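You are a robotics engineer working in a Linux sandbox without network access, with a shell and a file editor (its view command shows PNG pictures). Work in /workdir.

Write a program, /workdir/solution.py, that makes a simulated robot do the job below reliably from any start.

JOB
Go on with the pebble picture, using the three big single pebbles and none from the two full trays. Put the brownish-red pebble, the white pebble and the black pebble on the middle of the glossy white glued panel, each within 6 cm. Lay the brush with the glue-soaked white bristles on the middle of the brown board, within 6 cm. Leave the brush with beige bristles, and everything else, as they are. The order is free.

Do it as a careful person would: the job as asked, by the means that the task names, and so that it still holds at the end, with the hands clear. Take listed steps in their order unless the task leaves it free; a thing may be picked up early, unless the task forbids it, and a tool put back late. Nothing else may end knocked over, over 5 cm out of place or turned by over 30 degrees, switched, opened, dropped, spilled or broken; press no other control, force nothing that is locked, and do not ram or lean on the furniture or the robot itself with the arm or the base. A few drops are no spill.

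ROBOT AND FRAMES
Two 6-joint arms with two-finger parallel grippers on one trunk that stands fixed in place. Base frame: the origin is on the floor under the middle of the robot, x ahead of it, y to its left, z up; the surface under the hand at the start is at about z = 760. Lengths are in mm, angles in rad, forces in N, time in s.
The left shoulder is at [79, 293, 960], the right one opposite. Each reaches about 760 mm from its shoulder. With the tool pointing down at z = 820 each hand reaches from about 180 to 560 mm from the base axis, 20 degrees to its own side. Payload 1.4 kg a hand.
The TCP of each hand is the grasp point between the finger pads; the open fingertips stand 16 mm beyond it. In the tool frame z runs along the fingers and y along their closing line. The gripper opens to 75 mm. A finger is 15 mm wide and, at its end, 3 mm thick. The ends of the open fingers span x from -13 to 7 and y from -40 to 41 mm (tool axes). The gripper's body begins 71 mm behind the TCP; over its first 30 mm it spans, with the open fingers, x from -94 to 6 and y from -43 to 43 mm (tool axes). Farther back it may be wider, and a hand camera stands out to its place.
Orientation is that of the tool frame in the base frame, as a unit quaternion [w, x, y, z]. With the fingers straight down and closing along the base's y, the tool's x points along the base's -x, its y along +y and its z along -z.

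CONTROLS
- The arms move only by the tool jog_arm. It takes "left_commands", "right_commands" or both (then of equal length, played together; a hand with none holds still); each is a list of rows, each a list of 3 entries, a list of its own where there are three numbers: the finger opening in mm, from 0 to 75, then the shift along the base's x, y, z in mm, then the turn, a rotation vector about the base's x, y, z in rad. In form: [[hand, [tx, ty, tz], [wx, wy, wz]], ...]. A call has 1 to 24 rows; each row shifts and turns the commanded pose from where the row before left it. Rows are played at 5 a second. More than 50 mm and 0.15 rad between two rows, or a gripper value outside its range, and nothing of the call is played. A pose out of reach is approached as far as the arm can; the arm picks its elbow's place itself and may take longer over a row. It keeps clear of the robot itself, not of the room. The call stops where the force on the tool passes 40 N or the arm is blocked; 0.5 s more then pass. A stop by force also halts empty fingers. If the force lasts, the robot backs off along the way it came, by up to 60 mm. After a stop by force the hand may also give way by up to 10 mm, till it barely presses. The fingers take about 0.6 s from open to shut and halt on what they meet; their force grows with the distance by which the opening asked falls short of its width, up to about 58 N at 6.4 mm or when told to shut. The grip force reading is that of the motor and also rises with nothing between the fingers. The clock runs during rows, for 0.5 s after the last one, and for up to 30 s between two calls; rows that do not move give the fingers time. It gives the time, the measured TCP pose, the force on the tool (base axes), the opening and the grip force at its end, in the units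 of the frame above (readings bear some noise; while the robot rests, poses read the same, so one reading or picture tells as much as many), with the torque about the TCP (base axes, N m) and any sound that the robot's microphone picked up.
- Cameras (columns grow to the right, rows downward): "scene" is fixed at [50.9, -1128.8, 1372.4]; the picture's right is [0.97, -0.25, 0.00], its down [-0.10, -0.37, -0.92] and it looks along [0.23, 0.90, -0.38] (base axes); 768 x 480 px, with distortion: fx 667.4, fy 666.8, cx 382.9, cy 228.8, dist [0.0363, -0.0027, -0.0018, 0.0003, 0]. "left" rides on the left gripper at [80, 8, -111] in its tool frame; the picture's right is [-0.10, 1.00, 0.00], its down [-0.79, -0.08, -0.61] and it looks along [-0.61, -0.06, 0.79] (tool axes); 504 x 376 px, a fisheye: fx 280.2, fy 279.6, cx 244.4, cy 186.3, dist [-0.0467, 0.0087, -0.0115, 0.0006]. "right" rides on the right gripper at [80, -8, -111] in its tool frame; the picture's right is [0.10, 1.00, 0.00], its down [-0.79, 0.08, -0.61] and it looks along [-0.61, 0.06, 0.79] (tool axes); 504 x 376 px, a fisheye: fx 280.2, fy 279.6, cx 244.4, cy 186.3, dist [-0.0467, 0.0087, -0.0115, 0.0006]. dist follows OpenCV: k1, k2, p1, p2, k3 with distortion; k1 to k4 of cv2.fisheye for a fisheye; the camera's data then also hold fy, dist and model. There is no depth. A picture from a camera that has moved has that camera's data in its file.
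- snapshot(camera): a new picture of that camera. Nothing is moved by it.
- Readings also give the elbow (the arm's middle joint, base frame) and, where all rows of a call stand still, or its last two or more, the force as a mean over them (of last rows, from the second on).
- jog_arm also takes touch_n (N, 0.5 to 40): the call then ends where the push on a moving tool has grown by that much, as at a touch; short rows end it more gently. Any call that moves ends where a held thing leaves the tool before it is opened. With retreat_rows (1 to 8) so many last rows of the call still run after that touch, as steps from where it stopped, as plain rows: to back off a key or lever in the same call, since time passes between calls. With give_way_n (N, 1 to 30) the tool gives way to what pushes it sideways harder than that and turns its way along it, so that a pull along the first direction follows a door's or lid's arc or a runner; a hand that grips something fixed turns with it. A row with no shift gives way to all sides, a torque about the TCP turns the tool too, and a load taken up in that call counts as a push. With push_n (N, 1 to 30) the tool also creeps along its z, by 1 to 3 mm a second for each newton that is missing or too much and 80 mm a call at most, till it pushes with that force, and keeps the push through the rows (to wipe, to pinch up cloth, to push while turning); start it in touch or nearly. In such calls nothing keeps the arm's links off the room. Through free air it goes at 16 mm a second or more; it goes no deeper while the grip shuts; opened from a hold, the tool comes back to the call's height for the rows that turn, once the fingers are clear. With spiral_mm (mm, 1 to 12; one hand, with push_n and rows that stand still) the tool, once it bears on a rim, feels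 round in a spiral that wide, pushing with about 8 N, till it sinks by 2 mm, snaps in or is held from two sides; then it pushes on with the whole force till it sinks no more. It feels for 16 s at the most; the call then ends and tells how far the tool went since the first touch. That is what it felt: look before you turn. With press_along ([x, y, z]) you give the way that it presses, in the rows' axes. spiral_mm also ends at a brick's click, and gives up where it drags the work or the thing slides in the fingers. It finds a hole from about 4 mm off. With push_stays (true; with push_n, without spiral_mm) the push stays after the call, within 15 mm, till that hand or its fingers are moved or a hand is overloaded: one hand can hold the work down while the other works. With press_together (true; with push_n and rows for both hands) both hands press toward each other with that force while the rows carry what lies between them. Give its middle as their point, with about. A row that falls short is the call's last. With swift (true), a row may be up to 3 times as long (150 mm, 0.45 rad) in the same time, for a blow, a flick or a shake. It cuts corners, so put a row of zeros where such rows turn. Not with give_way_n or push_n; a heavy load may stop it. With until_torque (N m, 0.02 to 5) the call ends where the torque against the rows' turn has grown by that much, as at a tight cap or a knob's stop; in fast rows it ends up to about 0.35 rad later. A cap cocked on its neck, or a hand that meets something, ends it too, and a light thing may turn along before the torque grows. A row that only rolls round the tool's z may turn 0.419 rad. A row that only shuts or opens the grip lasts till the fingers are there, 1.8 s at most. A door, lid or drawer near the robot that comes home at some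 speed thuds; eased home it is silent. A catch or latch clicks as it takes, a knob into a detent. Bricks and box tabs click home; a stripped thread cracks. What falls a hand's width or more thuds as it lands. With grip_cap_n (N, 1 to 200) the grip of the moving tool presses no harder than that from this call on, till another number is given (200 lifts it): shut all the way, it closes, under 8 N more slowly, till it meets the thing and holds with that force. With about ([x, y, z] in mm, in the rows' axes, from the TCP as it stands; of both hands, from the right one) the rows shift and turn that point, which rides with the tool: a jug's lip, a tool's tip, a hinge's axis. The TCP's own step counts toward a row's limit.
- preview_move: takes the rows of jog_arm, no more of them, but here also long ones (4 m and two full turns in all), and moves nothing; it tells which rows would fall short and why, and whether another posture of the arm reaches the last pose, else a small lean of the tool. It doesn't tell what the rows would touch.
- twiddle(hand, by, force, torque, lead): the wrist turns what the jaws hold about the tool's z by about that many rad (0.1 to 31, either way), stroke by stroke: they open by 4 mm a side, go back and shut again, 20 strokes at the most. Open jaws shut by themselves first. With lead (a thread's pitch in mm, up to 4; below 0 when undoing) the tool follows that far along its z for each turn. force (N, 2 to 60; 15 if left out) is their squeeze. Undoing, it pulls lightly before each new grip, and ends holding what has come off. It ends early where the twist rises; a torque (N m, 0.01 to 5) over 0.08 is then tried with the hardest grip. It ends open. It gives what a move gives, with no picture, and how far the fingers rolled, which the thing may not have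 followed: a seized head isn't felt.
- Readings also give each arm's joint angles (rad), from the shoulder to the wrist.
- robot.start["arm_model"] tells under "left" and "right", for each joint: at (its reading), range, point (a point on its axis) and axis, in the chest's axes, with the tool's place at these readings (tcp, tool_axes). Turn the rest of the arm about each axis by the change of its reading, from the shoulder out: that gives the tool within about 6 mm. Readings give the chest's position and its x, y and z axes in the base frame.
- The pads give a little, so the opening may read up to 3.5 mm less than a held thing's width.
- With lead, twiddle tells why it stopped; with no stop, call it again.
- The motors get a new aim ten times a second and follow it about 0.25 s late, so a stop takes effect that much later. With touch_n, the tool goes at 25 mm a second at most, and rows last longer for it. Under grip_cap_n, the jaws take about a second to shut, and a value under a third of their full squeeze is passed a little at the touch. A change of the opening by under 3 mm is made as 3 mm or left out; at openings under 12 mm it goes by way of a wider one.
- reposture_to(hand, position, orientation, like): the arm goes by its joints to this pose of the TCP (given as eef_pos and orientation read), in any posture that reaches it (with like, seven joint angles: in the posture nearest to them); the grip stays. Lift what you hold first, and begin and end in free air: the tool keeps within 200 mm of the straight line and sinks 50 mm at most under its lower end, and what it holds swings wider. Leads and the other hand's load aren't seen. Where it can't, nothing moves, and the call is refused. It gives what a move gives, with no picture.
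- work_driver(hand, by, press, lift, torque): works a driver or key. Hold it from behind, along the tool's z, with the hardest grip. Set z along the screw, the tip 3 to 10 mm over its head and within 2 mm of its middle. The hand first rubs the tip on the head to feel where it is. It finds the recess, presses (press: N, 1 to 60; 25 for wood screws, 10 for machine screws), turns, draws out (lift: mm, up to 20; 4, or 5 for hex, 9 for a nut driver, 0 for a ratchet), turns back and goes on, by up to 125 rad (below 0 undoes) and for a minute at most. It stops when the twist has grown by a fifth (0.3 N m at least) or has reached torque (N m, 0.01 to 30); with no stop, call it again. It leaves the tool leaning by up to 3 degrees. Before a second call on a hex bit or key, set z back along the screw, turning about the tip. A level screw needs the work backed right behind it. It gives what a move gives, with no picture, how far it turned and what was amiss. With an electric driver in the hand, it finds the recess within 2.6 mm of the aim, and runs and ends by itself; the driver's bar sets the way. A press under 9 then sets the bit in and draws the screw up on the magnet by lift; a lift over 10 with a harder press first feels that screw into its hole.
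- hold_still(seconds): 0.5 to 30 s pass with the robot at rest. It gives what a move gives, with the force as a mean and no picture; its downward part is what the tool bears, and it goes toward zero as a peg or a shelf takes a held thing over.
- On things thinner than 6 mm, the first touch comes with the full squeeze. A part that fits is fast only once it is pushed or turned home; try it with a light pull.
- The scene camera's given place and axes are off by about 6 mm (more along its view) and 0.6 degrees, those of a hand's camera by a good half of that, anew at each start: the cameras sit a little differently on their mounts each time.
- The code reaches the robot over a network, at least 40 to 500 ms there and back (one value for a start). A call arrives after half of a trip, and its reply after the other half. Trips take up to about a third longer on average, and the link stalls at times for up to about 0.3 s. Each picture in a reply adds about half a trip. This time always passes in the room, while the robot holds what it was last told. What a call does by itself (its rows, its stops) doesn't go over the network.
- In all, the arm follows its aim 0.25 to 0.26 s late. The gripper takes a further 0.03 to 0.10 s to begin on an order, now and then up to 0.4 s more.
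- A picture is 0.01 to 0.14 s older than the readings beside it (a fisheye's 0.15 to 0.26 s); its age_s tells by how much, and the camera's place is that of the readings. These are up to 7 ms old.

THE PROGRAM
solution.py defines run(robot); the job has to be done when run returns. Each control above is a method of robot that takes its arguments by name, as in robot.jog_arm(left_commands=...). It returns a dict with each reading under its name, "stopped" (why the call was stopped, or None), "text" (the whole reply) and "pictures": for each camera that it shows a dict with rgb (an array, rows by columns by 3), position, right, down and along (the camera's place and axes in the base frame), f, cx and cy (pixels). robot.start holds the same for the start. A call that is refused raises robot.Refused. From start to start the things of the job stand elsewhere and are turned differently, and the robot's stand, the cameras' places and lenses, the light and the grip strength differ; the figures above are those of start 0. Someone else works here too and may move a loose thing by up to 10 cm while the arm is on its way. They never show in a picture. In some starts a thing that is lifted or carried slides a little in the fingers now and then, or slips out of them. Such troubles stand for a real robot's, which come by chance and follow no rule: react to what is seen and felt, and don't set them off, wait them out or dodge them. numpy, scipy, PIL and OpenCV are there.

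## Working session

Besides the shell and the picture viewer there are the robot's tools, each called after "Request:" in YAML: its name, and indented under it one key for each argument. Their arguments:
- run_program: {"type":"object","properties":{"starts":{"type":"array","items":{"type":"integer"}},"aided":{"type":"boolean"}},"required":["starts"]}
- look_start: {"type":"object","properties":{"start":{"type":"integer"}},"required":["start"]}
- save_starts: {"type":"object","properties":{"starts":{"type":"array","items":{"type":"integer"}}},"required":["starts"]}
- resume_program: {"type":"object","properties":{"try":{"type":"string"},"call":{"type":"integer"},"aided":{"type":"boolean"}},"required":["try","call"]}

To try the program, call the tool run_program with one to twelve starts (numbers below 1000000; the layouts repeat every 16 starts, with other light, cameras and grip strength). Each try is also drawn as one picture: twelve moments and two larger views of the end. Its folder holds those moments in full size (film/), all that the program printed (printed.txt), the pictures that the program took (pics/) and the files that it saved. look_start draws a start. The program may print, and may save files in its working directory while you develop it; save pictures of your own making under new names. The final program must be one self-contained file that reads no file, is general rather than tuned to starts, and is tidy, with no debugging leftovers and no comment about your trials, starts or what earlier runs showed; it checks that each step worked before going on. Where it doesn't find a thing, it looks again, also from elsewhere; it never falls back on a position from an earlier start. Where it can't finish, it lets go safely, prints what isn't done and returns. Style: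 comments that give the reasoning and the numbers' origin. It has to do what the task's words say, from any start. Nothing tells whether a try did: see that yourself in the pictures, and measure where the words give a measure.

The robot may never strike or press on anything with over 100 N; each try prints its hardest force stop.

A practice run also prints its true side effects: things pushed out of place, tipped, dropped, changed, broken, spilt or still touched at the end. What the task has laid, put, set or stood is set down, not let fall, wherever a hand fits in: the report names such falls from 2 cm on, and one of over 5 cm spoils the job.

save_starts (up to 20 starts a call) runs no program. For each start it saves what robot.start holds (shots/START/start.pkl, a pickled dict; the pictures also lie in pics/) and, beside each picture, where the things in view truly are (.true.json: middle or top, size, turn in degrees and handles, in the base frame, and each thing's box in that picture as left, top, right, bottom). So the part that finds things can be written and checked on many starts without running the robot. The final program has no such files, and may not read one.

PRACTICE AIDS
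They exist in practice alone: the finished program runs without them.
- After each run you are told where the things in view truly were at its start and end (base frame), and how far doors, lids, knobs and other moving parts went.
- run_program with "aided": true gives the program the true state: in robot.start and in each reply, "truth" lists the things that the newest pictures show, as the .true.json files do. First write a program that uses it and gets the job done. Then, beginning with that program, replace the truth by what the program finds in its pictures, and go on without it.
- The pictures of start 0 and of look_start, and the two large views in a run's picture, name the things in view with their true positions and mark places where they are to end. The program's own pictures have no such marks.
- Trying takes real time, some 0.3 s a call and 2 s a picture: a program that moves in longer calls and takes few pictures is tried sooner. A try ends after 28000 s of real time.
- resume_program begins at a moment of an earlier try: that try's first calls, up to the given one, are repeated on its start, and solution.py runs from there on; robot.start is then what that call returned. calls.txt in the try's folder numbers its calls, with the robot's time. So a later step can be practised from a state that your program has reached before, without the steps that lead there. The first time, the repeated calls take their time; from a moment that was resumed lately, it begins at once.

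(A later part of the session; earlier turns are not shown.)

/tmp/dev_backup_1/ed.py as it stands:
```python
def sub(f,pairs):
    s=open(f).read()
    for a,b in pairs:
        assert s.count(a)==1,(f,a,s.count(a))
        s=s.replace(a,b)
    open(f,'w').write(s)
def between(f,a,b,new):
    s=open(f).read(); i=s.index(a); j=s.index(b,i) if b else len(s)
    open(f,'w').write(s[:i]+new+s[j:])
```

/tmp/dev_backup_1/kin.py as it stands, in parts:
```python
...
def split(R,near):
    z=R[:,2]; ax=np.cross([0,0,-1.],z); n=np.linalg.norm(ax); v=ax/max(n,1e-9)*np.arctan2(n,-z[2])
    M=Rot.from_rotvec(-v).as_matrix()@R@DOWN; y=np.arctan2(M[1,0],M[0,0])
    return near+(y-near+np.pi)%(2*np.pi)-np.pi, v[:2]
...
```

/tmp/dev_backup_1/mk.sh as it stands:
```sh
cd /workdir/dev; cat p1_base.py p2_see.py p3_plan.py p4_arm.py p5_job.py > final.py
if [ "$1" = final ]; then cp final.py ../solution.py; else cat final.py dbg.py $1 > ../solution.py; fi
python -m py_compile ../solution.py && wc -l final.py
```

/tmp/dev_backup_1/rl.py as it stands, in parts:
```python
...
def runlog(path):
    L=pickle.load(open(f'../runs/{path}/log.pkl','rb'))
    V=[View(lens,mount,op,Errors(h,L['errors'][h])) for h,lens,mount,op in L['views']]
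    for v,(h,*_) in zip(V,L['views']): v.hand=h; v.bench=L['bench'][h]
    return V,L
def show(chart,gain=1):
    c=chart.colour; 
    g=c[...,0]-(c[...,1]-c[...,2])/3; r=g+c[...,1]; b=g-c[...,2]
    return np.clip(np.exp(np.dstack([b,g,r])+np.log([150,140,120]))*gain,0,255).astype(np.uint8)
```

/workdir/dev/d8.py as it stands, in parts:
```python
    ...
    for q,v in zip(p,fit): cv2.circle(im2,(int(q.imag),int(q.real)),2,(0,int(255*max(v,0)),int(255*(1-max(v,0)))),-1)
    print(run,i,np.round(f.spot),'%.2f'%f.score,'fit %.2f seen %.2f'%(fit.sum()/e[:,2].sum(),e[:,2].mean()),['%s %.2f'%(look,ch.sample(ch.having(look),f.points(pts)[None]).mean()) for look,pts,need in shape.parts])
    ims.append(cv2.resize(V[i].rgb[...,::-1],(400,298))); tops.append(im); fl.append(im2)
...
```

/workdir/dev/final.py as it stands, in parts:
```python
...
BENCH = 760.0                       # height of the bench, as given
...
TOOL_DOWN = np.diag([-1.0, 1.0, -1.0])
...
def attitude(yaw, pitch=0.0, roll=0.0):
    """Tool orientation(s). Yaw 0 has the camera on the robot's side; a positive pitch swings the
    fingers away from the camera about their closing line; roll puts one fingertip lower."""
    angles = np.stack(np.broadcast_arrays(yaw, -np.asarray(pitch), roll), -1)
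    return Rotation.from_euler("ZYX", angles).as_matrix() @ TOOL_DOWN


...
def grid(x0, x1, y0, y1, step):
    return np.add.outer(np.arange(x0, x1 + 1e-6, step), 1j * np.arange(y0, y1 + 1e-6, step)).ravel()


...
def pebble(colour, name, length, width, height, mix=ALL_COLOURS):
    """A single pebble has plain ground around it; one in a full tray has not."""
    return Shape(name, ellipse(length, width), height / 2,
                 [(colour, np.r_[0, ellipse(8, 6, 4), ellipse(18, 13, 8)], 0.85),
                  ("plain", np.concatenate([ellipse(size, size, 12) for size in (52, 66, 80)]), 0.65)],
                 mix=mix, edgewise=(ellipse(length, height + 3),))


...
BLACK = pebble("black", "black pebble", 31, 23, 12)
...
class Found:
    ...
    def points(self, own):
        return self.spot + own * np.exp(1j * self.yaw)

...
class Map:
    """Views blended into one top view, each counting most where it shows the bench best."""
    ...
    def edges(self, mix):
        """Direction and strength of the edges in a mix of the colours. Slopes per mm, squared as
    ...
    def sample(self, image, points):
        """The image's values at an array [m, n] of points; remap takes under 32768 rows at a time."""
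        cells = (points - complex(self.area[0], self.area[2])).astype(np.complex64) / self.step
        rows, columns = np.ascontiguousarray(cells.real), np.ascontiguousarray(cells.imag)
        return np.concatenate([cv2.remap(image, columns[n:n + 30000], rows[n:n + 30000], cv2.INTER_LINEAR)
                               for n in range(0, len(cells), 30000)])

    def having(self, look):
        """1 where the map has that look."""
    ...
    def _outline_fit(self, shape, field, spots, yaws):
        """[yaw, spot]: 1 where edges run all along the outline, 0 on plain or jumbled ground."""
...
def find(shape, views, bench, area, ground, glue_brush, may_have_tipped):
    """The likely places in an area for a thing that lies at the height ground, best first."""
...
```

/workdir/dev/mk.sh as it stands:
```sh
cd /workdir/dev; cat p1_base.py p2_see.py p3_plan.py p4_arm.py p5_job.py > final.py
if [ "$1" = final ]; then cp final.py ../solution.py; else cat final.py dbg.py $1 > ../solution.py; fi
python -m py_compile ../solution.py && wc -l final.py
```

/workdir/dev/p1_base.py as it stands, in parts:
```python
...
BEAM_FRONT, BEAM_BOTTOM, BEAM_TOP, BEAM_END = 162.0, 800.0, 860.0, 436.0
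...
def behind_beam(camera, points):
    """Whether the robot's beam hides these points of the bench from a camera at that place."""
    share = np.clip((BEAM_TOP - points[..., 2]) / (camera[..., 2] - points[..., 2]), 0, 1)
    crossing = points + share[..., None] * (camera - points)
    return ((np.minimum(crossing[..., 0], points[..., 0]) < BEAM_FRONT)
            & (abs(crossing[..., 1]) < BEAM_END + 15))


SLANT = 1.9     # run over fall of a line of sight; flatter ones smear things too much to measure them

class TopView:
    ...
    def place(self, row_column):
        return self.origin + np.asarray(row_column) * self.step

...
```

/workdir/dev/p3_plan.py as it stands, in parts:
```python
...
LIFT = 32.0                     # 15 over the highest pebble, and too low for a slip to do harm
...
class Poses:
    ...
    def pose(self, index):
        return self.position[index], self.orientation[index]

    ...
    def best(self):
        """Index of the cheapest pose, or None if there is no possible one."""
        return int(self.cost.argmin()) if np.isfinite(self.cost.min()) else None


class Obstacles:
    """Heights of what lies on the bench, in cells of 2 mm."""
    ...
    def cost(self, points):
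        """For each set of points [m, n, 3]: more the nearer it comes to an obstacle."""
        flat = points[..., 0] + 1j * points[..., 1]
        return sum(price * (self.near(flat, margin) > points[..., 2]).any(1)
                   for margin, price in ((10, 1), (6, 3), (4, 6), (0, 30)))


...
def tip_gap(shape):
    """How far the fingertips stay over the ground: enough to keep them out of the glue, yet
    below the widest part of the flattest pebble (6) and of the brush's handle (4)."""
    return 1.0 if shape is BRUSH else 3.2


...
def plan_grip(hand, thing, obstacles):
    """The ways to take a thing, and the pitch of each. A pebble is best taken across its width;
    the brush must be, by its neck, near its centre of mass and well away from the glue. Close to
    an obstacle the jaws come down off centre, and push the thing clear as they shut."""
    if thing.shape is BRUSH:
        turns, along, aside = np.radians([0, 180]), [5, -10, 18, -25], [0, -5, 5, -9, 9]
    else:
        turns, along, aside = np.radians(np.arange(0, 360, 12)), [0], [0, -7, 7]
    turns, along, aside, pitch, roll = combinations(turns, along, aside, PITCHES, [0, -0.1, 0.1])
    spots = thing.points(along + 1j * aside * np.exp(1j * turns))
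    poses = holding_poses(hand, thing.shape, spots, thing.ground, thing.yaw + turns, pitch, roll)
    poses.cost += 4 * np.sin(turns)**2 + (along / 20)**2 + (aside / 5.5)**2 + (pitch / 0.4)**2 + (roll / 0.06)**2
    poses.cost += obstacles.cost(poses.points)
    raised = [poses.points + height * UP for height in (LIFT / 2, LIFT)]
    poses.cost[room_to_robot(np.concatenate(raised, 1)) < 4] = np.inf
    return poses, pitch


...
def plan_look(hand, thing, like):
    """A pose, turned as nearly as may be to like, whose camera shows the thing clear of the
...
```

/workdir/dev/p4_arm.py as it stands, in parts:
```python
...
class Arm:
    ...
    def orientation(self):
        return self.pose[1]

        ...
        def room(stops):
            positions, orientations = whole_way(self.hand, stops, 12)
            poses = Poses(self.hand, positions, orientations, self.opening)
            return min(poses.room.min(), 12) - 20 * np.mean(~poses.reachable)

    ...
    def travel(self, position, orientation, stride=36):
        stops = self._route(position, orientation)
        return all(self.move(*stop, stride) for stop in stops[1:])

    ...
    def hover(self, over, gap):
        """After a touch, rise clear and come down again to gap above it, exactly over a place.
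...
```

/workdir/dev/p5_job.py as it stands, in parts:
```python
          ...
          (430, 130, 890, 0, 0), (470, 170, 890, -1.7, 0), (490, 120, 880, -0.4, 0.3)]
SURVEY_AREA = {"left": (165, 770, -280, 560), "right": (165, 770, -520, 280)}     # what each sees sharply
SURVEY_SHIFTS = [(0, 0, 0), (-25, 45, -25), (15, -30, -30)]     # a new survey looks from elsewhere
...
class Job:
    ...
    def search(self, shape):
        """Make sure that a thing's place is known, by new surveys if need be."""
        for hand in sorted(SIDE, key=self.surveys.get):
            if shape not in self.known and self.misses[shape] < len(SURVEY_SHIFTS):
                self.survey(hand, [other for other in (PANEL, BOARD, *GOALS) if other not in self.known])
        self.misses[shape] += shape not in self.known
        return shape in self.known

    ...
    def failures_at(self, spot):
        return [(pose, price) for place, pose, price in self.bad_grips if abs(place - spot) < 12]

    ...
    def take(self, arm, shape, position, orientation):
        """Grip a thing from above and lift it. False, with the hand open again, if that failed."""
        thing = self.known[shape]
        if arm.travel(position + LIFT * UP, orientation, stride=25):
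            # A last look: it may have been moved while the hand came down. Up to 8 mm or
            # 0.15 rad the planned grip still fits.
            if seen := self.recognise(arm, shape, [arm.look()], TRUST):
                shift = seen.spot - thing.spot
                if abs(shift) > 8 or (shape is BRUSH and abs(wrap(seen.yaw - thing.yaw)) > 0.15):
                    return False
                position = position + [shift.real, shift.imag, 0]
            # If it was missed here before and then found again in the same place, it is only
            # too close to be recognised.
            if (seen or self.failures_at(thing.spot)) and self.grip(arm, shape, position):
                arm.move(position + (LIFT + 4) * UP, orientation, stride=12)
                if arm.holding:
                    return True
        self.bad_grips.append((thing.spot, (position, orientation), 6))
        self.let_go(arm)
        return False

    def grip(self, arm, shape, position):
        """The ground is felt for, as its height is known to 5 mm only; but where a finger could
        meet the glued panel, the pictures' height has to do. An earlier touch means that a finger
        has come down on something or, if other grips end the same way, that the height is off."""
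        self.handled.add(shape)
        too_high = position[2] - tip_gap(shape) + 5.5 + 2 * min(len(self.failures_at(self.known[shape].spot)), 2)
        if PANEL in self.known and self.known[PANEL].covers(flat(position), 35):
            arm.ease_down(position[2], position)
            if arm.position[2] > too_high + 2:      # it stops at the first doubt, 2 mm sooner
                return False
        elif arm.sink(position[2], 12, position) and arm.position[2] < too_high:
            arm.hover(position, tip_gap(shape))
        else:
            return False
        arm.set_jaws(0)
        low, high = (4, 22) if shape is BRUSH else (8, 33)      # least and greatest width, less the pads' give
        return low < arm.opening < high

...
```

```bash
cd /workdir/runs/025_start1010/pics; ls *right.png | tr '\n' ' ' | cut -c1-1500; python - <<'E'
from PIL import Image, ImageDraw
import glob
fs=sorted(glob.glob('*_right.png'))
nums=[int(f[:3]) for f in fs]
sel=[]
for want in (163,169,188,222,225,232,242,272,275):
    k=min(nums,key=lambda n:abs(n-want)); sel.append(k)
W=Image.new('RGB',(504*3,376*3))
for i,k in enumerate(sel):
    im=Image.open('%03d_right.png'%k).convert('RGB').point(lambda v:min(255,int(255*(v/255)**0.7))); ImageDraw.Draw(im).text((5,5),str(k),fill='yellow'); W.paste(im,(i%3*504,i//3*376))
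W.save('/tmp/a.png')
E
cd /workdir/dev; bash mk.sh
```

```text
000_right.png 031_right.png 033_right.png 035_right.png 036_right.png 039_right.png 040_right.png 043_right.png 044_right.png 046_right.png 047_right.png 050_right.png 051_right.png 054_right.png 055_right.png 058_right.png 059_right.png 061_right.png 062_right.png 068_right.png 069_right.png 119_right.png 120_right.png 122_right.png 123_right.png 126_right.png 127_right.png 133_right.png 134_right.png 181_right.png 182_right.png 185_right.png 186_right.png 188_right.png 189_right.png 194_right.png 195_right.png 205_right.png 206_right.png 209_right.png 210_right.png 215_right.png 216_right.png 252_right.png 253_right.png 255_right.png 256_right.png 260_right.png 261_right.png 264_right.png 265_right.png 274_right.png 275_right.png 306_right.png 307_right.png 309_right.png 310_right.png 314_right.png 315_right.png 317_right.png 318_right.png 348_right.png 349_right.png 351_right.png 352_right.png 354_right.png 355_right.png 357_right.png 358_right.png 360_right.png 361_right.png 363_right.png 364_right.png 367_right.png 368_right.png 435_right.png 436_right.png 438_right.png 439_right.png 441_right.png 442_right.png 470_right.png 471_right.png 473_right.png 474_right.png 477_right.png 478_right.png 480_right.png 481_right.png 483_right.png 484_right.png 486_right.png 487_right.png 489_right.png 490_right.png 518_right.png 519_right.png 521_right.png 522_right.png 524_right.png 525_right.png 527_right.png 528_right.png 530_right.png 531_right.png 533_right.png 534_right.png 53
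1305 final.py
```

View /tmp/a.png

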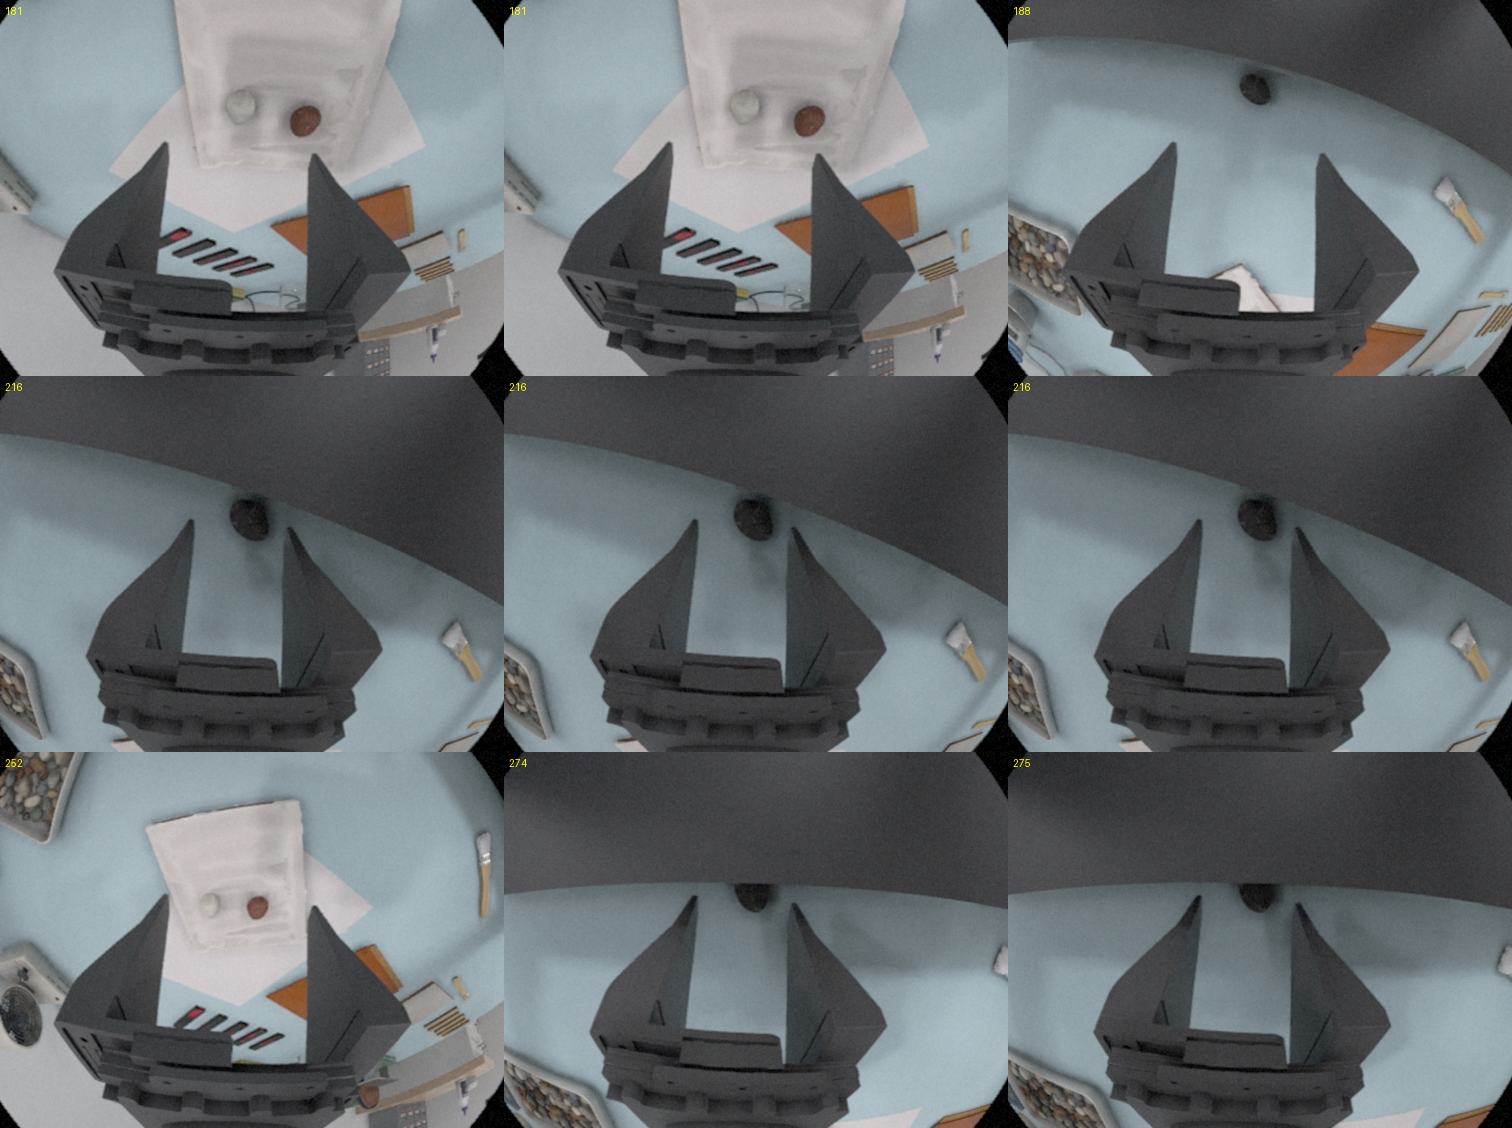

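Request:
run_program:
  starts: [1010,1026,1042]

```text
start 1010: the program ran to its end; ended at 835 s after 570 calls; force stops 0; side effects: none; picture: runs/026_start1010/film.png
truly, at the start (base frame, mm): large veined round pebble middle [250.0, -9.0, 768.0], turned -140.0 degrees; glued panel top [482.0, -98.0, 768.0], turned 135.0 degrees; large chipped pebble middle [305.0, 12.0, 767.0], turned -134.0 degrees; large veined round pebble middle [182.0, -146.0, 766.0], turned 53.0 degrees; glue brush middle [241.0, 160.0, 764.0], turned -110.0 degrees; brown board top [559.0, 167.0, 768.0], turned -101.0 degrees; painted board middle [554.0, 168.0, 764.0], turned -101.0 degrees; glued panel middle [484.0, -100.0, 764.0], turned 135.0 degrees; veined round pebble middle [391.0, -340.0, 767.0], turned 66.0 degrees; chipped pebble middle [406.0, -340.0, 768.0], turned 111.0 degrees; paper sheet middle [550.0, -50.0, 760.0], its own corners [[402.0, 55.0, 760.0], [401.0, -155.0, 760.0], [698.0, -155.0, 761.0], [699.0, 55.0, 760.0]], 100% lying open; large angular pebble middle [429.0, -341.0, 771.0], turned -136.0 degrees; round pebble middle [400.0, -356.0, 769.0], turned -29.0 degrees; bare panel middle [515.0, 400.0, 764.0], turned -88.0 degrees; paint brush middle [385.0, 449.0, 764.0], turned 88.0 degrees; veined angular pebble middle [418.0, -364.0, 767.0], turned 40.0 degrees
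truly, at the end (base frame, mm): large veined round pebble middle [488.0, -65.0, 777.0], turned -162.0 degrees; glued panel top [482.0, -98.0, 768.0], turned 135.0 degrees; large chipped pebble middle [514.0, -114.0, 776.0], turned -158.0 degrees; large veined round pebble middle [163.0, -154.0, 766.0], turned -2.0 degrees; glue brush middle [543.0, 166.0, 772.0], turned -14.0 degrees; brown board top [559.0, 167.0, 768.0], turned -101.0 degrees; round pebble middle [395.0, -424.0, 770.0], turned 125.0 degrees; speckled round pebble middle [400.0, -405.0, 767.0], turned 147.0 degrees; small veined round pebble middle [399.0, -387.0, 767.0], turned -80.0 degrees; speckled round pebble middle [399.0, -373.0, 767.0], turned -142.0 degrees; speckled round pebble middle [397.0, -446.0, 768.0], turned -159.0 degrees; round pebble middle [400.0, -356.0, 769.0], turned -29.0 degrees; paint brush middle [385.0, 449.0, 764.0], turned 88.0 degrees; veined round pebble middle [391.0, -340.0, 767.0], turned 66.0 degrees; speckled round pebble middle [415.0, -394.0, 770.0], turned -163.0 degrees; round pebble middle [415.0, -415.0, 768.0], turned -149.0 degrees
Not done: the black pebble was not seen on the middle of the glued panel.
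s:l s:r m:brown m:white takefail:black peb m:black STOP:stopped in row 1 (right hand): the held thing left the tool; the comma takefail:black peb m:black takefail:black peb m:black unseen:black peb m:black s:l s:r m:black m:glue  s:l s:r m:black s:l s:r m:black s:l s:r m:black m:black m:black m:black m:black m:black m:black m:black t=835

start 1026: the program ran to its end; ended at 530 s after 353 calls; force stops 0; side effects: none; picture: runs/026_start1026/film.png
truly, at the start (base frame, mm): large veined round pebble middle [250.0, -9.0, 768.0], turned -140.0 degrees; glued panel top [482.0, -98.0, 768.0], turned 135.0 degrees; large chipped pebble middle [305.0, 12.0, 767.0], turned -134.0 degrees; large veined round pebble middle [182.0, -146.0, 766.0], turned 53.0 degrees; glue brush middle [241.0, 161.0, 764.0], turned -110.0 degrees; brown board top [559.0, 167.0, 768.0], turned -101.0 degrees; glued panel middle [484.0, -100.0, 764.0], turned 135.0 degrees; small long pebble middle [400.0, -328.0, 766.0], turned -166.0 degrees; paper sheet middle [550.0, -50.0, 760.0], its own corners [[402.0, 55.0, 760.0], [402.0, -155.0, 760.0], [698.0, -155.0, 761.0], [699.0, 55.0, 760.0]], 100% lying open; veined round pebble middle [391.0, -340.0, 767.0], turned 66.0 degrees; small veined angular pebble middle [415.0, -330.0, 767.0], turned 22.0 degrees; chipped pebble middle [406.0, -340.0, 768.0], turned 111.0 degrees; large angular pebble middle [429.0, -341.0, 771.0], turned -136.0 degrees; round pebble middle [400.0, -356.0, 769.0], turned -29.0 degrees; long pebble middle [452.0, -330.0, 767.0], turned 14.0 degrees; small veined round pebble middle [390.0, -364.0, 766.0], turned -67.0 degrees
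truly, at the end (base frame, mm): large veined round pebble middle [484.0, -66.0, 777.0], turned -163.0 degrees; glued panel top [482.0, -98.0, 768.0], turned 135.0 degrees; large chipped pebble middle [514.0, -113.0, 776.0], turned -157.0 degrees; large veined round pebble middle [461.0, -109.0, 774.0], turned 45.0 degrees; glue brush middle [550.0, 163.0, 772.0], turned -15.0 degrees; brown board top [559.0, 167.0, 768.0], turned -101.0 degrees; small chipped pebble middle [390.0, -395.0, 766.0], turned -116.0 degrees; round pebble middle [395.0, -424.0, 770.0], turned 125.0 degrees; small veined round pebble middle [390.0, -364.0, 766.0], turned -67.0 degrees; speckled round pebble middle [400.0, -405.0, 767.0], turned 147.0 degrees; small veined round pebble middle [399.0, -387.0, 767.0], turned -80.0 degrees; speckled round pebble middle [400.0, -373.0, 767.0], turned -142.0 degrees; round pebble middle [400.0, -356.0, 769.0], turned -29.0 degrees; speckled round pebble middle [397.0, -446.0, 768.0], turned -159.0 degrees; paint brush middle [385.0, 449.0, 764.0], turned 88.0 degrees; veined round pebble middle [391.0, -340.0, 767.0], turned 66.0 degrees
s:l s:r m:brown m:white takefail:black peb m:black STOP:stopped in row 3 (right hand): the held thing left the tool; the comma takefail:black peb m:black m:black m:glue  t=529

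start 1042: the program ran to its end; ended at 352 s after 310 calls; force stops 0; side effects: none; picture: runs/026_start1042/film.png
truly, at the start (base frame, mm): large veined round pebble middle [250.0, -9.0, 768.0], turned -140.0 degrees; glued panel top [482.0, -98.0, 768.0], turned 135.0 degrees; large chipped pebble middle [305.0, 12.0, 767.0], turned -134.0 degrees; large veined round pebble middle [182.0, -146.0, 766.0], turned 53.0 degrees; glue brush middle [241.0, 160.0, 764.0], turned -110.0 degrees; brown board top [559.0, 167.0, 768.0], turned -101.0 degrees; painted board middle [554.0, 168.0, 764.0], turned -101.0 degrees; glued panel middle [484.0, -100.0, 764.0], turned 135.0 degrees; small long pebble middle [400.0, -328.0, 766.0], turned -166.0 degrees; veined round pebble middle [391.0, -340.0, 767.0], turned 66.0 degrees; small veined angular pebble middle [415.0, -330.0, 767.0], turned 22.0 degrees; chipped pebble middle [406.0, -340.0, 768.0], turned 111.0 degrees; round pebble middle [400.0, -356.0, 769.0], turned -29.0 degrees; large angular pebble middle [429.0, -341.0, 771.0], turned -136.0 degrees; small veined round pebble middle [389.0, -364.0, 766.0], turned -67.0 degrees; long pebble middle [452.0, -330.0, 767.0], turned 14.0 degrees
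truly, at the end (base frame, mm): large veined round pebble middle [487.0, -67.0, 777.0], turned -158.0 degrees; glued panel top [482.0, -98.0, 768.0], turned 135.0 degrees; large chipped pebble middle [509.0, -111.0, 776.0], turned 158.0 degrees; large veined round pebble middle [454.0, -113.0, 774.0], turned 50.0 degrees; glue brush middle [546.0, 167.0, 772.0], turned -15.0 degrees; brown board top [559.0, 167.0, 768.0], turned -101.0 degrees; small chipped pebble middle [390.0, -395.0, 766.0], turned -116.0 degrees; round pebble middle [395.0, -424.0, 770.0], turned 125.0 degrees; small veined round pebble middle [389.0, -364.0, 766.0], turned -67.0 degrees; speckled round pebble middle [400.0, -405.0, 767.0], turned 147.0 degrees; small veined round pebble middle [399.0, -387.0, 767.0], turned -80.0 degrees; speckled round pebble middle [399.0, -373.0, 767.0], turned -142.0 degrees; speckled round pebble middle [397.0, -446.0, 768.0], turned -159.0 degrees; round pebble middle [400.0, -356.0, 769.0], turned -29.0 degrees; veined round pebble middle [391.0, -340.0, 767.0], turned 66.0 degrees; speckled round pebble middle [415.0, -394.0, 770.0], turned -163.0 degrees
s:l s:r m:brown m:white takefail:black peb m:black m:black m:glue  t=351
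```

```bash
cd /workdir/dev; for s in 1010 1026 1042; do echo "=== $s"; awk '/MOVE black/{f=1} /MOVE glue/{f=0} f' ../runs/026_start$s/log.txt | grep -v "look \|relax\|can_come\|glued panel\|set_jaws [3-7]\|TRACE" | grep "find black\|sink\|hover\|set_jaws 0\|stop\|TAKE\|FAILED\|SURVEY" | cut -c1-175 | head -42; done
```

```text
=== 1010
 226.4 #161   find black pebble [23] 760.0 (182-148j) => 178.2 -147.2 yaw 62  score 0.81
 230.0 #164 TAKE  black pebble  
 232.3 #167   find black pebble [24] 760.0 (178-147j) => None
 237.3 #170 TAKE FAILED
 250.1 #180   find black pebble [26] 760.0 (178-147j) => 178.2 -146.8 yaw 62  score 0.82
 253.7 #183 TAKE  black pebble  
 256.0 #186   find black pebble [27] 760.0 (178-147j) => 178.5 -146.9 yaw 58  score 0.79
 269.5 #199     r sink dz -3.3 n 13 -> True [185.7 -152.2 776.5] (14 -24 0) op 47.5 gf 0 lead [1.7 1.3 -10.8]
 280.2 #209     r hover err [1.4 1.2 -0.7] n 10 -> None [187.6 -151.0 779.1] (14 -23 0) op 47.9 gf 0 lead [-0.5 -1.5 -2.5]
 282.9 #210      stop right stopped in row 1 (right hand): the held thing left the tool; the commanded pose is now the measured one
 283.8 #211     r set_jaws 0 n 2 -> None [185.0 -150.9 785.8] (14 -24 1) op 0.0 gf 13 lead [0.0 0.0 0.0]
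 287.9 #214 TAKE FAILED
 301.7 #224   find black pebble [29] 760.0 (178-147j) => 170.5 -152.0 yaw 20  score 0.53
 311.1 #229   find black pebble [30] 760.0 (178-147j) => 173.0 -154.9 yaw 20  score 0.66
 314.4 #232 TAKE  black pebble  
 323.6 #237   find black pebble [31] 760.0 (173-155j) => 175.8 -153.3 yaw 65 EDGE score 0.48
 336.1 #249     r sink dz -3.0 n 12 -> True [180.2 -153.0 778.9] (-4 -24 -6) op 47.9 gf 0 lead [-2.5 -1.9 -7.4]
 343.9 #256     r hover err [0.0 0.2 1.1] n 7 -> None [180.2 -153.4 783.1] (-4 -24 -6) op 47.9 gf 0 lead [-2.9 -1.7 -1.9]
 347.0 #258     r set_jaws 0 n 2 -> None [177.0 -155.2 784.5] (-4 -25 -6) op 0.0 gf 39 lead [0.3 0.1 -3.3]
 351.1 #261 TAKE FAILED
 365.3 #271   find black pebble [33] 760.0 (173-155j) => 170.0 -153.8 yaw 86 EDGE score 0.37
 374.2 #276   find black pebble [34] 760.0 (173-155j) => 169.2 -155.8 yaw 90 EDGE score 0.39
 374.2 #276   find black pebble [33, 34] 760.0 (173-155j) => 167.9 -154.6 yaw 93 EDGE score 0.33
 378.5 #279   find black pebble [35] 760.0 (173-155j) => 170.8 -159.6 yaw 86 EDGE score 0.46
 378.5 #279   find black pebble [33, 34, 35] 760.0 (173-155j) => 168.8 -153.8 yaw 97 EDGE score 0.37
 378.5 #279 INSPECT FAILED
 378.5 #279 SURVEY left 
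 418.3 #302   find black pebble [36, 37, 38, 39, 40, 41, 42] 760.0 None => 738.8 202.5 yaw 176 (648 377 0.53)  score 0.56
 418.3 #302 SURVEY right 
 455.9 #325   find black pebble [43, 44, 45, 46, 47, 48, 49] 760.0 None => 736.2 37.5 yaw -6 (581 -462 0.56)  score 0.62
 547.6 #396 SURVEY left 
 585.3 #419   find black pebble [59, 60, 61, 62, 63, 64, 65] 760.0 None => 739.2 200.0 yaw 169 (672 464 0.54)  score 0.58
 585.3 #419 SURVEY right 
 623.6 #442   find black pebble [66, 67, 68, 69, 70, 71, 72] 760.0 None => 735.0 191.7 yaw 45 (580 -477 0.51)  score 0.64
 623.6 #442 SURVEY left 
 662.5 #465   find black pebble [73, 74, 75, 76, 77, 78, 79] 760.0 None => 740.8 200.8 yaw 6 (698 485 0.54)  score 0.59
 662.5 #465 SURVEY right 
 699.0 #487   find black pebble [80, 81, 82, 83, 84, 85, 86] 760.0 None => 741.2 192.1 yaw 6  score 0.57
 699.0 #487 SURVEY left 
 735.8 #509   find black pebble [87, 88, 89, 90, 91, 92, 93] 760.0 None => 738.8 202.1 yaw 166  score 0.57
 735.8 #509 SURVEY right 
 773.3 #532   find black pebble [94, 95, 96, 97, 98, 99, 100] 760.0 None => 735.0 37.9 yaw 13 (577 -474 0.59)  score 0.61
=== 1026
 258.9 #162   find black pebble [23] 760.0 (182-148j) => 178.2 -147.2 yaw 62  score 0.85
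 263.3 #165 TAKE  black pebble  
 266.1 #168   find black pebble [24] 760.0 (178-147j) => None
 272.1 #171 TAKE FAILED
 286.8 #181   find black pebble [26] 760.0 (178-147j) => 178.2 -147.2 yaw 62  score 0.83
 290.9 #184 TAKE  black pebble  
 293.8 #187   find black pebble [27] 760.0 (178-147j) => 178.9 -147.3 yaw 65  score 0.72
 309.9 #200     r sink dz -2.8 n 13 -> True [186.3 -152.6 777.1] (14 -24 0) op 47.9 gf 0 lead [0.7 0.3 -11.6]
 324.9 #212     r hover err [0.3 0.1 -0.5] n 12 -> None [186.9 -152.5 779.4] (14 -23 0) op 47.9 gf 0 lead [-1.1 -0.6 -2.6]
 327.9 #214     r set_jaws 0 n 2 -> None [186.0 -152.7 780.3] (14 -24 0) op 21.1 gf 27 lead [-0.1 -0.3 -3.5]
 329.4 #215      stop right stopped in row 3 (right hand): the held thing left the tool; the commanded pose is now the measured one
 334.0 #218 TAKE FAILED
 349.4 #228   find black pebble [29] 760.0 (179-147j) => 173.4 -154.9 yaw 45  score 0.67
 354.0 #231 TAKE  black pebble  
 356.7 #234   find black pebble [30] 760.0 (173-155j) => None
 371.8 #246     r sink dz -3.4 n 12 -> True [175.5 -154.5 776.4] (-3 -8 1) op 47.9 gf 0 lead [-0.9 -2.5 -7.4]
 382.0 #254     r hover err [-0.8 -0.9 -0.5] n 8 -> None [174.5 -155.9 779.2] (-3 -8 1) op 47.9 gf 0 lead [-0.3 -1.7 -1.5]
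 385.2 #256     r set_jaws 0 n 2 -> None [174.7 -156.7 778.5] (-3 -8 1) op 21.4 gf 27 lead [-0.5 -1.0 -0.7]
 402.9 #267     r sink dz 6.0 n 7 -> False [450.7 -114.0 794.1] (26 8 0) op 21.1 gf 30 lead [-1.1 -1.0 -6.0]
 417.1 #279   find black pebble [31] 768.0 (452-114j) => 456.8 -110.4 yaw 45  score 0.93
=== 1042
 197.9 #162   find black pebble [23] 760.0 (180-144j) => 178.2 -145.5 yaw 62  score 0.82
 200.6 #165 TAKE  black pebble  
 202.6 #168   find black pebble [24] 760.0 (178-146j) => None
 206.4 #171 TAKE FAILED
 217.8 #181   find black pebble [26] 760.0 (178-146j) => 178.2 -145.6 yaw 62  score 0.83
 220.2 #184 TAKE  black pebble  
 222.3 #187   find black pebble [27] 760.0 (178-146j) => 177.7 -146.5 yaw 51  score 0.75
 232.1 #199     r sink dz -3.6 n 12 -> True [185.1 -151.9 776.3] (14 -24 0) op 48.2 gf 0 lead [-0.2 2.1 -7.4]
 240.2 #208     r hover err [0.5 0.1 -0.6] n 9 -> None [185.8 -151.7 779.3] (14 -24 0) op 48.2 gf 0 lead [1.1 3.4 -2.5]
 242.8 #210     r set_jaws 0 n 2 -> None [185.8 -150.9 778.9] (14 -24 0) op 21.1 gf 30 lead [1.1 2.6 -2.1]
 256.6 #221     r sink dz 6.6 n 7 -> False [452.3 -113.7 794.6] (26 8 0) op 20.8 gf 30 lead [-1.6 0.2 -7.1]
 267.3 #233   find black pebble [28] 768.0 (452-114j) => 450.2 -114.3 yaw 51  score 0.95
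```

```bash
cd /workdir/dev; cat > d20.py <<'E'
import glob,re
for d in sorted(glob.glob('../runs/0[0-2]*')):
    try: L=open(d+'/log.txt').read().splitlines()
    except: continue
    what=fl=seen=None
    for i,l in enumerate(L):
        if ' TAKE ' in l and 'FAILED' not in l: what=l.split('TAKE')[1].strip()
        m=re.search(r'find .*pebble.*=> (\S+) (\S+) yaw (\S+)',l)
        if m: seen=m.groups()
        m=re.search(r' ([lr]) (sink|set_jaws) (\S*).*?-> (\S+) \[(\S+) (\S+) (\S+)\] (\(.*?\)) op (\S+)',l)
        if not m or not what or 'pebble' not in what: continue
        if m[2]=='sink': fl=float(m[7])
        elif m[3]=='0':
            p=int(m[8].split()[1])
            nxt=' '.join(L[i+1:i+7]); ok='FAIL' if 'TAKE FAILED' in nxt else 'ok'
            if p<-5 or p>20 or ok=='FAIL': print(d[8:],m[1],what[:5],'seen',seen,'tcp',m[5],m[6],m[8],'gap %.1f'%(float(m[7])-(fl or 0)),'op',m[9],ok)
E
python d20.py; grep -n "behind_beam" p*.py
```

```text
009_start2 r black seen ('178.7', '-146.8', '62') tcp 181.5 -147.4 (3 -16 0) gap 0.5 op 25.9 ok
010_start106 r white seen ('198.8', '-15.0', '128') tcp 200.4 -18.0 (-39 -17 1) gap 0.7 op 20.8 ok
011_start115 r black seen ('221.9', '-121.0', '100') tcp 219.9 -124.4 (-64 -8 0) gap 3.1 op 21.3 ok
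011_start116 r brown seen ('550.6', '-88.9', '23') tcp 546.0 -90.4 (24 22 0) gap 1.5 op 22.4 ok
012_start123 r black seen ('196.1', '-252.7', '20') tcp 198.6 -250.9 (17 -16 0) gap 2.9 op 20.9 ok
012_start125 r black seen ('213.2', '-91.8', '65') tcp 213.7 -91.5 (46 -7 0) gap 3.3 op 21.4 ok
014_start141 r black seen ('213.2', '-91.8', '69') tcp 215.9 -87.2 (57 -15 0) gap 1.6 op 21.1 ok
014_start142 r brown seen ('466.6', '34.9', '77') tcp 464.1 29.1 (76 28 0) gap 0.9 op 28.1 ok
014_start142 r brown seen ('467.7', '36.8', '73') tcp 466.2 30.4 (80 28 0) gap 1.3 op 28.1 ok
014_start142 r brown seen ('471.4', '38.4', '77') tcp 470.0 30.9 (86 28 0) gap 1.8 op 27.7 ok
014_start142 r brown seen ('474.0', '38.7', '73') tcp 477.2 33.5 (90 28 0) gap 10.6 op 0.0 FAIL
014_start142 r black seen ('413.2', '-184.9', '48') tcp 417.1 -181.5 (40 9 -7) gap 6.3 op 0.0 FAIL
014_start142 r black seen ('409.7', '-195.0', '51') tcp 414.6 -192.3 (24 -16 0) gap 2.7 op 21.4 ok
014_start142 r brown seen ('474.1', '45.5', '50') tcp 470.1 40.1 (59 28 0) gap 1.4 op 21.4 ok
014_start143 r brown seen ('466.5', '-170.3', '154') tcp 469.1 -167.9 (-29 0 2) gap 0.3 op 0.0 FAIL
014_start146 r brown seen ('425.3', '-22.0', '3') tcp 421.0 -19.2 (-24 28 0) gap 2.5 op 23.3 ok
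014_start146 r black seen ('178.2', '-146.8', '62') tcp 178.9 -148.1 (2 -8 0) gap 5.9 op 26.3 ok
016_start140 r brown seen ('470.0', '47.8', '104') tcp 471.6 45.3 (94 22 0) gap 0.7 op 22.1 ok
016_start143 r white seen ('458.1', '-34.3', '64') tcp 456.9 -32.6 (20 8 0) gap 0.3 op 21.3 FAIL
016_start147 r black seen ('225.2', '-123.5', '103') tcp 225.2 -125.5 (92 0 0) gap 11.5 op 0.0 FAIL
016_start147 r black seen ('222.2', '-120.3', '103') tcp 221.0 -121.2 (-61 -9 0) gap 11.5 op 0.0 FAIL
016_start147 r black seen ('223.2', '-122.2', '103') tcp 224.3 -118.7 (83 -16 0) gap 3.8 op 20.9 ok
016_start147 r white seen ('539.6', '-141.9', '68') tcp 536.7 -146.6 (64 22 0) gap -10.6 op 13.6 ok
016_start149 l brown seen ('536.1', '115.3', '151') tcp 537.1 116.4 (91 -9 -1) gap 3.2 op 27.6 ok
016_start149 r black seen ('498.7', '-119.7', '142') tcp 503.3 -114.7 (-35 9 2) gap 1.3 op 9.2 FAIL
016_start152 r brown seen ('488.0', '24.7', '3') tcp 482.7 23.3 (12 28 0) gap -10.3 op 22.2 ok
019_start162 r black seen ('178.1', '-145.3', '76') tcp 180.5 -147.9 (11 -24 0) gap 4.1 op 21.5 ok
022_start165 l brown seen ('458.8', '140.1', '47') tcp 456.4 141.2 (80 -8 0) gap 3.6 op 24.1 ok
022_start166 r brown seen ('496.5', '-8.3', '161') tcp 489.8 -8.1 (-12 28 -1) gap 6.3 op 21.4 ok
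022_start170 r brown seen ('559.3', '47.1', '16') tcp 552.7 42.9 (34 34 0) gap 2.0 op 24.2 ok
022_start170 r white seen ('199.2', '-15.0', '125') tcp 201.8 -16.7 (-7 -17 0) gap 3.3 op 20.2 ok
022_start171 r black seen ('195.7', '-253.5', '17') tcp 196.7 -254.3 (18 -16 0) gap 5.6 op 20.5 ok
022_start173 r black seen ('213.6', '-91.4', '72') tcp 215.0 -89.6 (57 -15 1) gap 4.0 op 21.1 ok
026_start1010 r black seen ('178.5', '-146.9', '58') tcp 185.0 -150.9 (14 -24 1) gap 9.3 op 0.0 FAIL
026_start1010 r black seen ('175.8', '-153.3', '65') tcp 177.0 -155.2 (-4 -25 -6) gap 5.6 op 0.0 FAIL
026_start1026 r black seen ('178.9', '-147.3', '65') tcp 186.0 -152.7 (14 -24 0) gap 3.2 op 21.1 FAIL
026_start1026 r black seen ('173.4', '-154.9', '45') tcp 174.7 -156.7 (-3 -8 1) gap 2.1 op 21.4 ok
026_start1042 r black seen ('177.7', '-146.5', '51') tcp 185.8 -150.9 (14 -24 0) gap 2.6 op 21.1 ok
p1_base.py:212:def behind_beam(camera, points):
p1_base.py:242:        self.seen &= ~behind_beam(view.place, points - [4, 0, 0])
p3_plan.py:169:    poses.cost += 30 * (behind_beam(camera, rim) | too_flat).mean(1)
```

```bash
cd /workdir/dev; cp p*.py /tmp/dev_backup_2/; cat > /tmp/e10.py <<'E'
import sys; sys.path.insert(0,'/workdir/dev')
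from ed import *
between('/workdir/dev/p1_base.py','def behind_beam','SLANT = 1.9','''def behind_beam(camera, points):
    """Whether the robot's beam hides these points of the bench from a camera at that place.
    A camera that stands well in front of the beam sees a little way under it."""
    hidden = False
    for edge in (BEAM_BOTTOM, BEAM_TOP):
        share = np.clip((edge - points[..., 2]) / (camera[..., 2] - points[..., 2]), 0, 1)
        crossing = points + share[..., None] * (camera - points)
        hidden = hidden | ((crossing[..., 0] < BEAM_FRONT) & (abs(crossing[..., 1]) < BEAM_END + 15))
    return hidden


''')
sub('/workdir/dev/p3_plan.py',[("(aside / 5.5)**2","(aside / 4)**2")])
sub('/workdir/dev/p5_job.py',[
('{"left": (165, 770, -280, 560), "right": (165, 770, -520, 280)}','{"left": (135, 770, -280, 560), "right": (135, 770, -520, 280)}'),
('''        thing = self.known[shape]
        if arm.travel(position + LIFT''','''        thing, price = self.known[shape], 6
        if arm.travel(position + LIFT'''),
('''            # If it was missed here before and then found again in the same place, it is only
            # too close to be recognised.
            if (seen or self.failures_at(thing.spot)) and self.grip(arm, shape, position):
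''','''            # A first miss says nothing against the grip: if the thing is then found in the same
            # place again, it was only too close or too hidden to be recognised.
            if not (seen or self.failures_at(thing.spot)):
                price = 0
            elif self.grip(arm, shape, position):
'''),
("(position, orientation), 6))","(position, orientation), price))"),
('''            arm.hover(position, tip_gap(shape))
''','''            # A leaning fingertip touches with one corner; its middle, 6 from there, is higher.
            lean = np.linalg.norm(arm.orientation[:2, 2])
            arm.hover(position, max(tip_gap(shape) - 6 * lean, 0.7))
'''),
])
E
python /tmp/e10.py; bash mk.sh; cat rl.py | head -40; cat d14.py
```

```text
1312 final.py
# helpers to replay a run's log
import pickle, glob, sys, re
exec(open('p1_base.py').read()+open('p2_see.py').read()+open('p3_plan.py').read())
def runlog(path):
    L=pickle.load(open(f'../runs/{path}/log.pkl','rb'))
    V=[View(lens,mount,op,Errors(h,L['errors'][h])) for h,lens,mount,op in L['views']]
    for v,(h,*_) in zip(V,L['views']): v.hand=h; v.bench=L['bench'][h]
    return V,L
def show(chart,gain=1):
    c=chart.colour; 
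    g=c[...,0]-(c[...,1]-c[...,2])/3; r=g+c[...,1]; b=g-c[...,2]
    return np.clip(np.exp(np.dstack([b,g,r])+np.log([150,140,120]))*gain,0,255).astype(np.uint8)
exec(open('rl.py').read())
import sys
V,L=runlog(sys.argv[1]); a=complex(sys.argv[2]); r=110; idx=list(map(int,sys.argv[3:]))
ims=[cv2.resize(V[i].rgb[...,::-1],(378,282)) for i in idx]
t=[cv2.resize(show(Map([V[i]],(a.real-r,a.real+r,a.imag-r,a.imag+r),767,1,V[i].bench)),(378,378),interpolation=cv2.INTER_CUBIC) for i in idx]
cv2.imwrite('/tmp/a.png',np.vstack([np.hstack(ims),np.hstack(t)]))
```

```bash
cd /workdir/dev; export OMP_NUM_THREADS=1; cat > d21.py <<'E'
exec(open('rl.py').read())
V,L=runlog('026_start1010')
sets=[[23],[29],[30],[33],[34],[35],list(range(36,43)),list(range(43,50)),list(range(66,73)),list(range(80,87))]
t=[]
for idx in sets:
    vs=[V[i] for i in idx]
    ch=Map(vs,(110,260,-225,-75),766,0.5,vs[0].bench); im=show(ch); im[~ch.seen]=(0,0,90)
    c=find(BLACK,vs,vs[0].bench,(135,300,-280,-30),BENCH,None,True)
    print(idx,np.round(vs[0].place),[(np.round(x.spot,1),round(np.degrees(x.yaw)),round(x.score,2),x.on_edge) for x in c[:2]])
    t.append(im)
cv2.imwrite('/tmp/a.png',np.vstack([np.hstack(t[:5]),np.hstack(t[5:])]))
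E
python d21.py
```

```text
[23] [ 171. -158. 1006.] [(np.complex128(177.9-147.1j), 59, 0.86, False), (np.complex128(178.3-150j), 52, 0.49, True)]
[29] [ 165. -149. 1003.] [(np.complex128(170-152.1j), 21, 0.54, False), (np.complex128(172.5-155j), 49, 0.48, True)]
[30] [ 174. -223.  992.] [(np.complex128(172.9-154.6j), 14, 0.7, False), (np.complex128(175-157.1j), 42, 0.59, True)]
[33] [ 160. -161. 1004.] [(np.complex128(170-153.8j), 87, 0.37, True)]
[34] [ 169. -232.  992.] [(np.complex128(168.8-153.8j), 97, 0.48, True), (np.complex128(165-153.8j), 111, 0.19, False)]
[35] [ 238. -200.  992.] [(np.complex128(163.3-156.2j), -3, 0.67, False), (np.complex128(165.8-153.3j), 149, 0.55, True)]
[36, 37, 38, 39, 40, 41, 42] [ 282.  459. 1071.] [(np.complex128(164.6-150j), 80, 0.35, True), (np.complex128(167.5-135j), 90, 0.25, True)]
[43, 44, 45, 46, 47, 48, 49] [ 282. -454. 1069.] [(np.complex128(167.1-240.8j), 94, 0.42, True), (np.complex128(168.3-222.5j), 87, 0.4, True)]
[66, 67, 68, 69, 70, 71, 72] [ 321. -379. 1063.] [(np.complex128(163.3-156.2j), 170, 0.52, False), (np.complex128(157.5-226.2j), 90, 0.42, True)]
[80, 81, 82, 83, 84, 85, 86] [ 306. -408. 1093.] [(np.complex128(164.6-156.7j), 170, 0.54, False), (np.complex128(164.6-155.8j), 166, 0.41, True)]
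```

View /tmp/a.png

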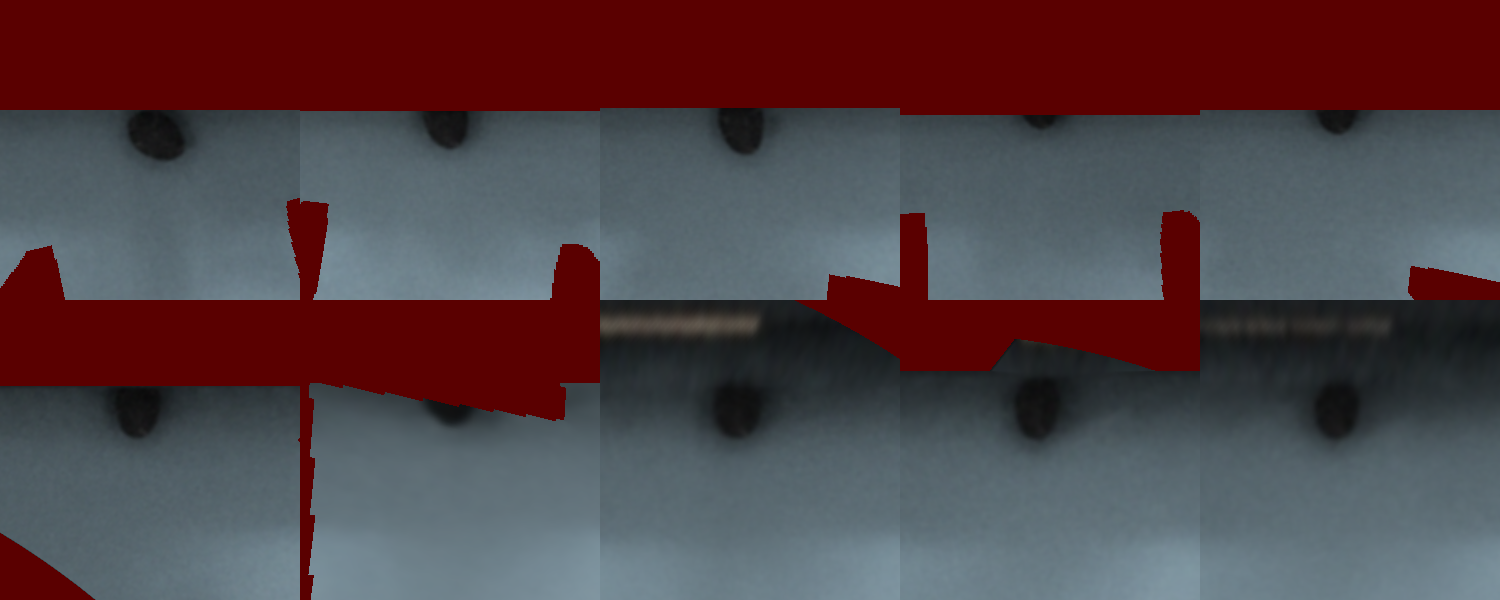

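```bash
cd /workdir/dev; export OMP_NUM_THREADS=1; cat > d22.py <<'E'
exec(open('rl.py').read())
V,L=runlog('026_start1010')
for idx in ([35],list(range(43,50)),list(range(66,73)),list(range(80,87)),list(range(94,101))):
    vs=[V[i] for i in idx]; sh=BLACK
    ch=Map(vs,(135,300,-280,-30),766,1.25,vs[0].bench)
    d,s=ch.edges(sh.mix); f=np.dstack([d/(s+sh.faint**2)[...,None],s>0])
    spots=163-156j+grid(-5,5,-5,5,1); fit=ch._outline_fit(sh,f,spots,np.radians([0,170,10])); i,j=np.unravel_index(fit.argmax(),fit.shape)
    print(idx[0],'fit %.2f'%fit.max(),spots[j],[round(float(ch.sample(ch.having(l),spots[j]+p[None]).mean()/n),2) for l,p,n in sh.parts])
# where would the camera stand?
for spot in (163-156j,170-152j,178-147j,155-100j):
    p=plan_look('right',Found(BLACK,spot,0,0),attitude(0.1,-0.3)); i=p.best(); pos,R=p.pose(i)
    print(spot,'cost %.1f'%p.cost[i],'tcp',np.round(pos),'cam',np.round(pos+R@[80,0,-111]),np.round(Rotation.from_matrix(R@TOOL_DOWN).as_euler('ZYX',degrees=True)))
    for yaw in (0,1.05):
        g,pitch=plan_grip('right',Found(BLACK,spot,yaw,0),Obstacles([],np.array([],complex))); i=g.best()
        if i is not None: pos,R=g.pose(i); print('   grip',yaw,'cost %.1f room %.1f'%(g.cost[i],g.room[i]),np.round(pos),np.round(Rotation.from_matrix(R@TOOL_DOWN).as_euler('ZYX',degrees=True)))
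        else: print('   no grip')
E
python d22.py
```

```text
35 fit 0.67 (164-156j) [1.18, 1.25]
43 fit 0.79 (164-157j) [1.18, 0.81]
66 fit 0.81 (163-156j) [1.18, 0.78]
80 fit 0.88 (164-157j) [1.18, 0.63]
94 fit 0.81 (165-157j) [1.18, 0.71]
(163-156j) cost 13.0 tcp [ 178. -161.  883.] cam [ 267. -194.  981.] [160.  -8.   0.]
   no grip
   no grip
(170-152j) cost 7.0 tcp [ 183. -160.  883.] cam [ 265. -207.  981.] [150.  -8.   0.]
   no grip
   no grip
(178-147j) cost 5.1 tcp [ 205. -162.  879.] cam [ 298. -216.  964.] [150. -16.   0.]
   grip 0 cost 0.5 room 18.3 [ 182. -147.  780.] [ 0. 16.  0.]
   grip 1.05 cost 3.5 room 18.1 [ 182. -147.  780.] [ 0. 16.  0.]
(155-100j) cost 12.7 tcp [ 203. -140.  865.] cam [ 301. -223.  912.] [140. -34.   0.]
   no grip
   no grip
```

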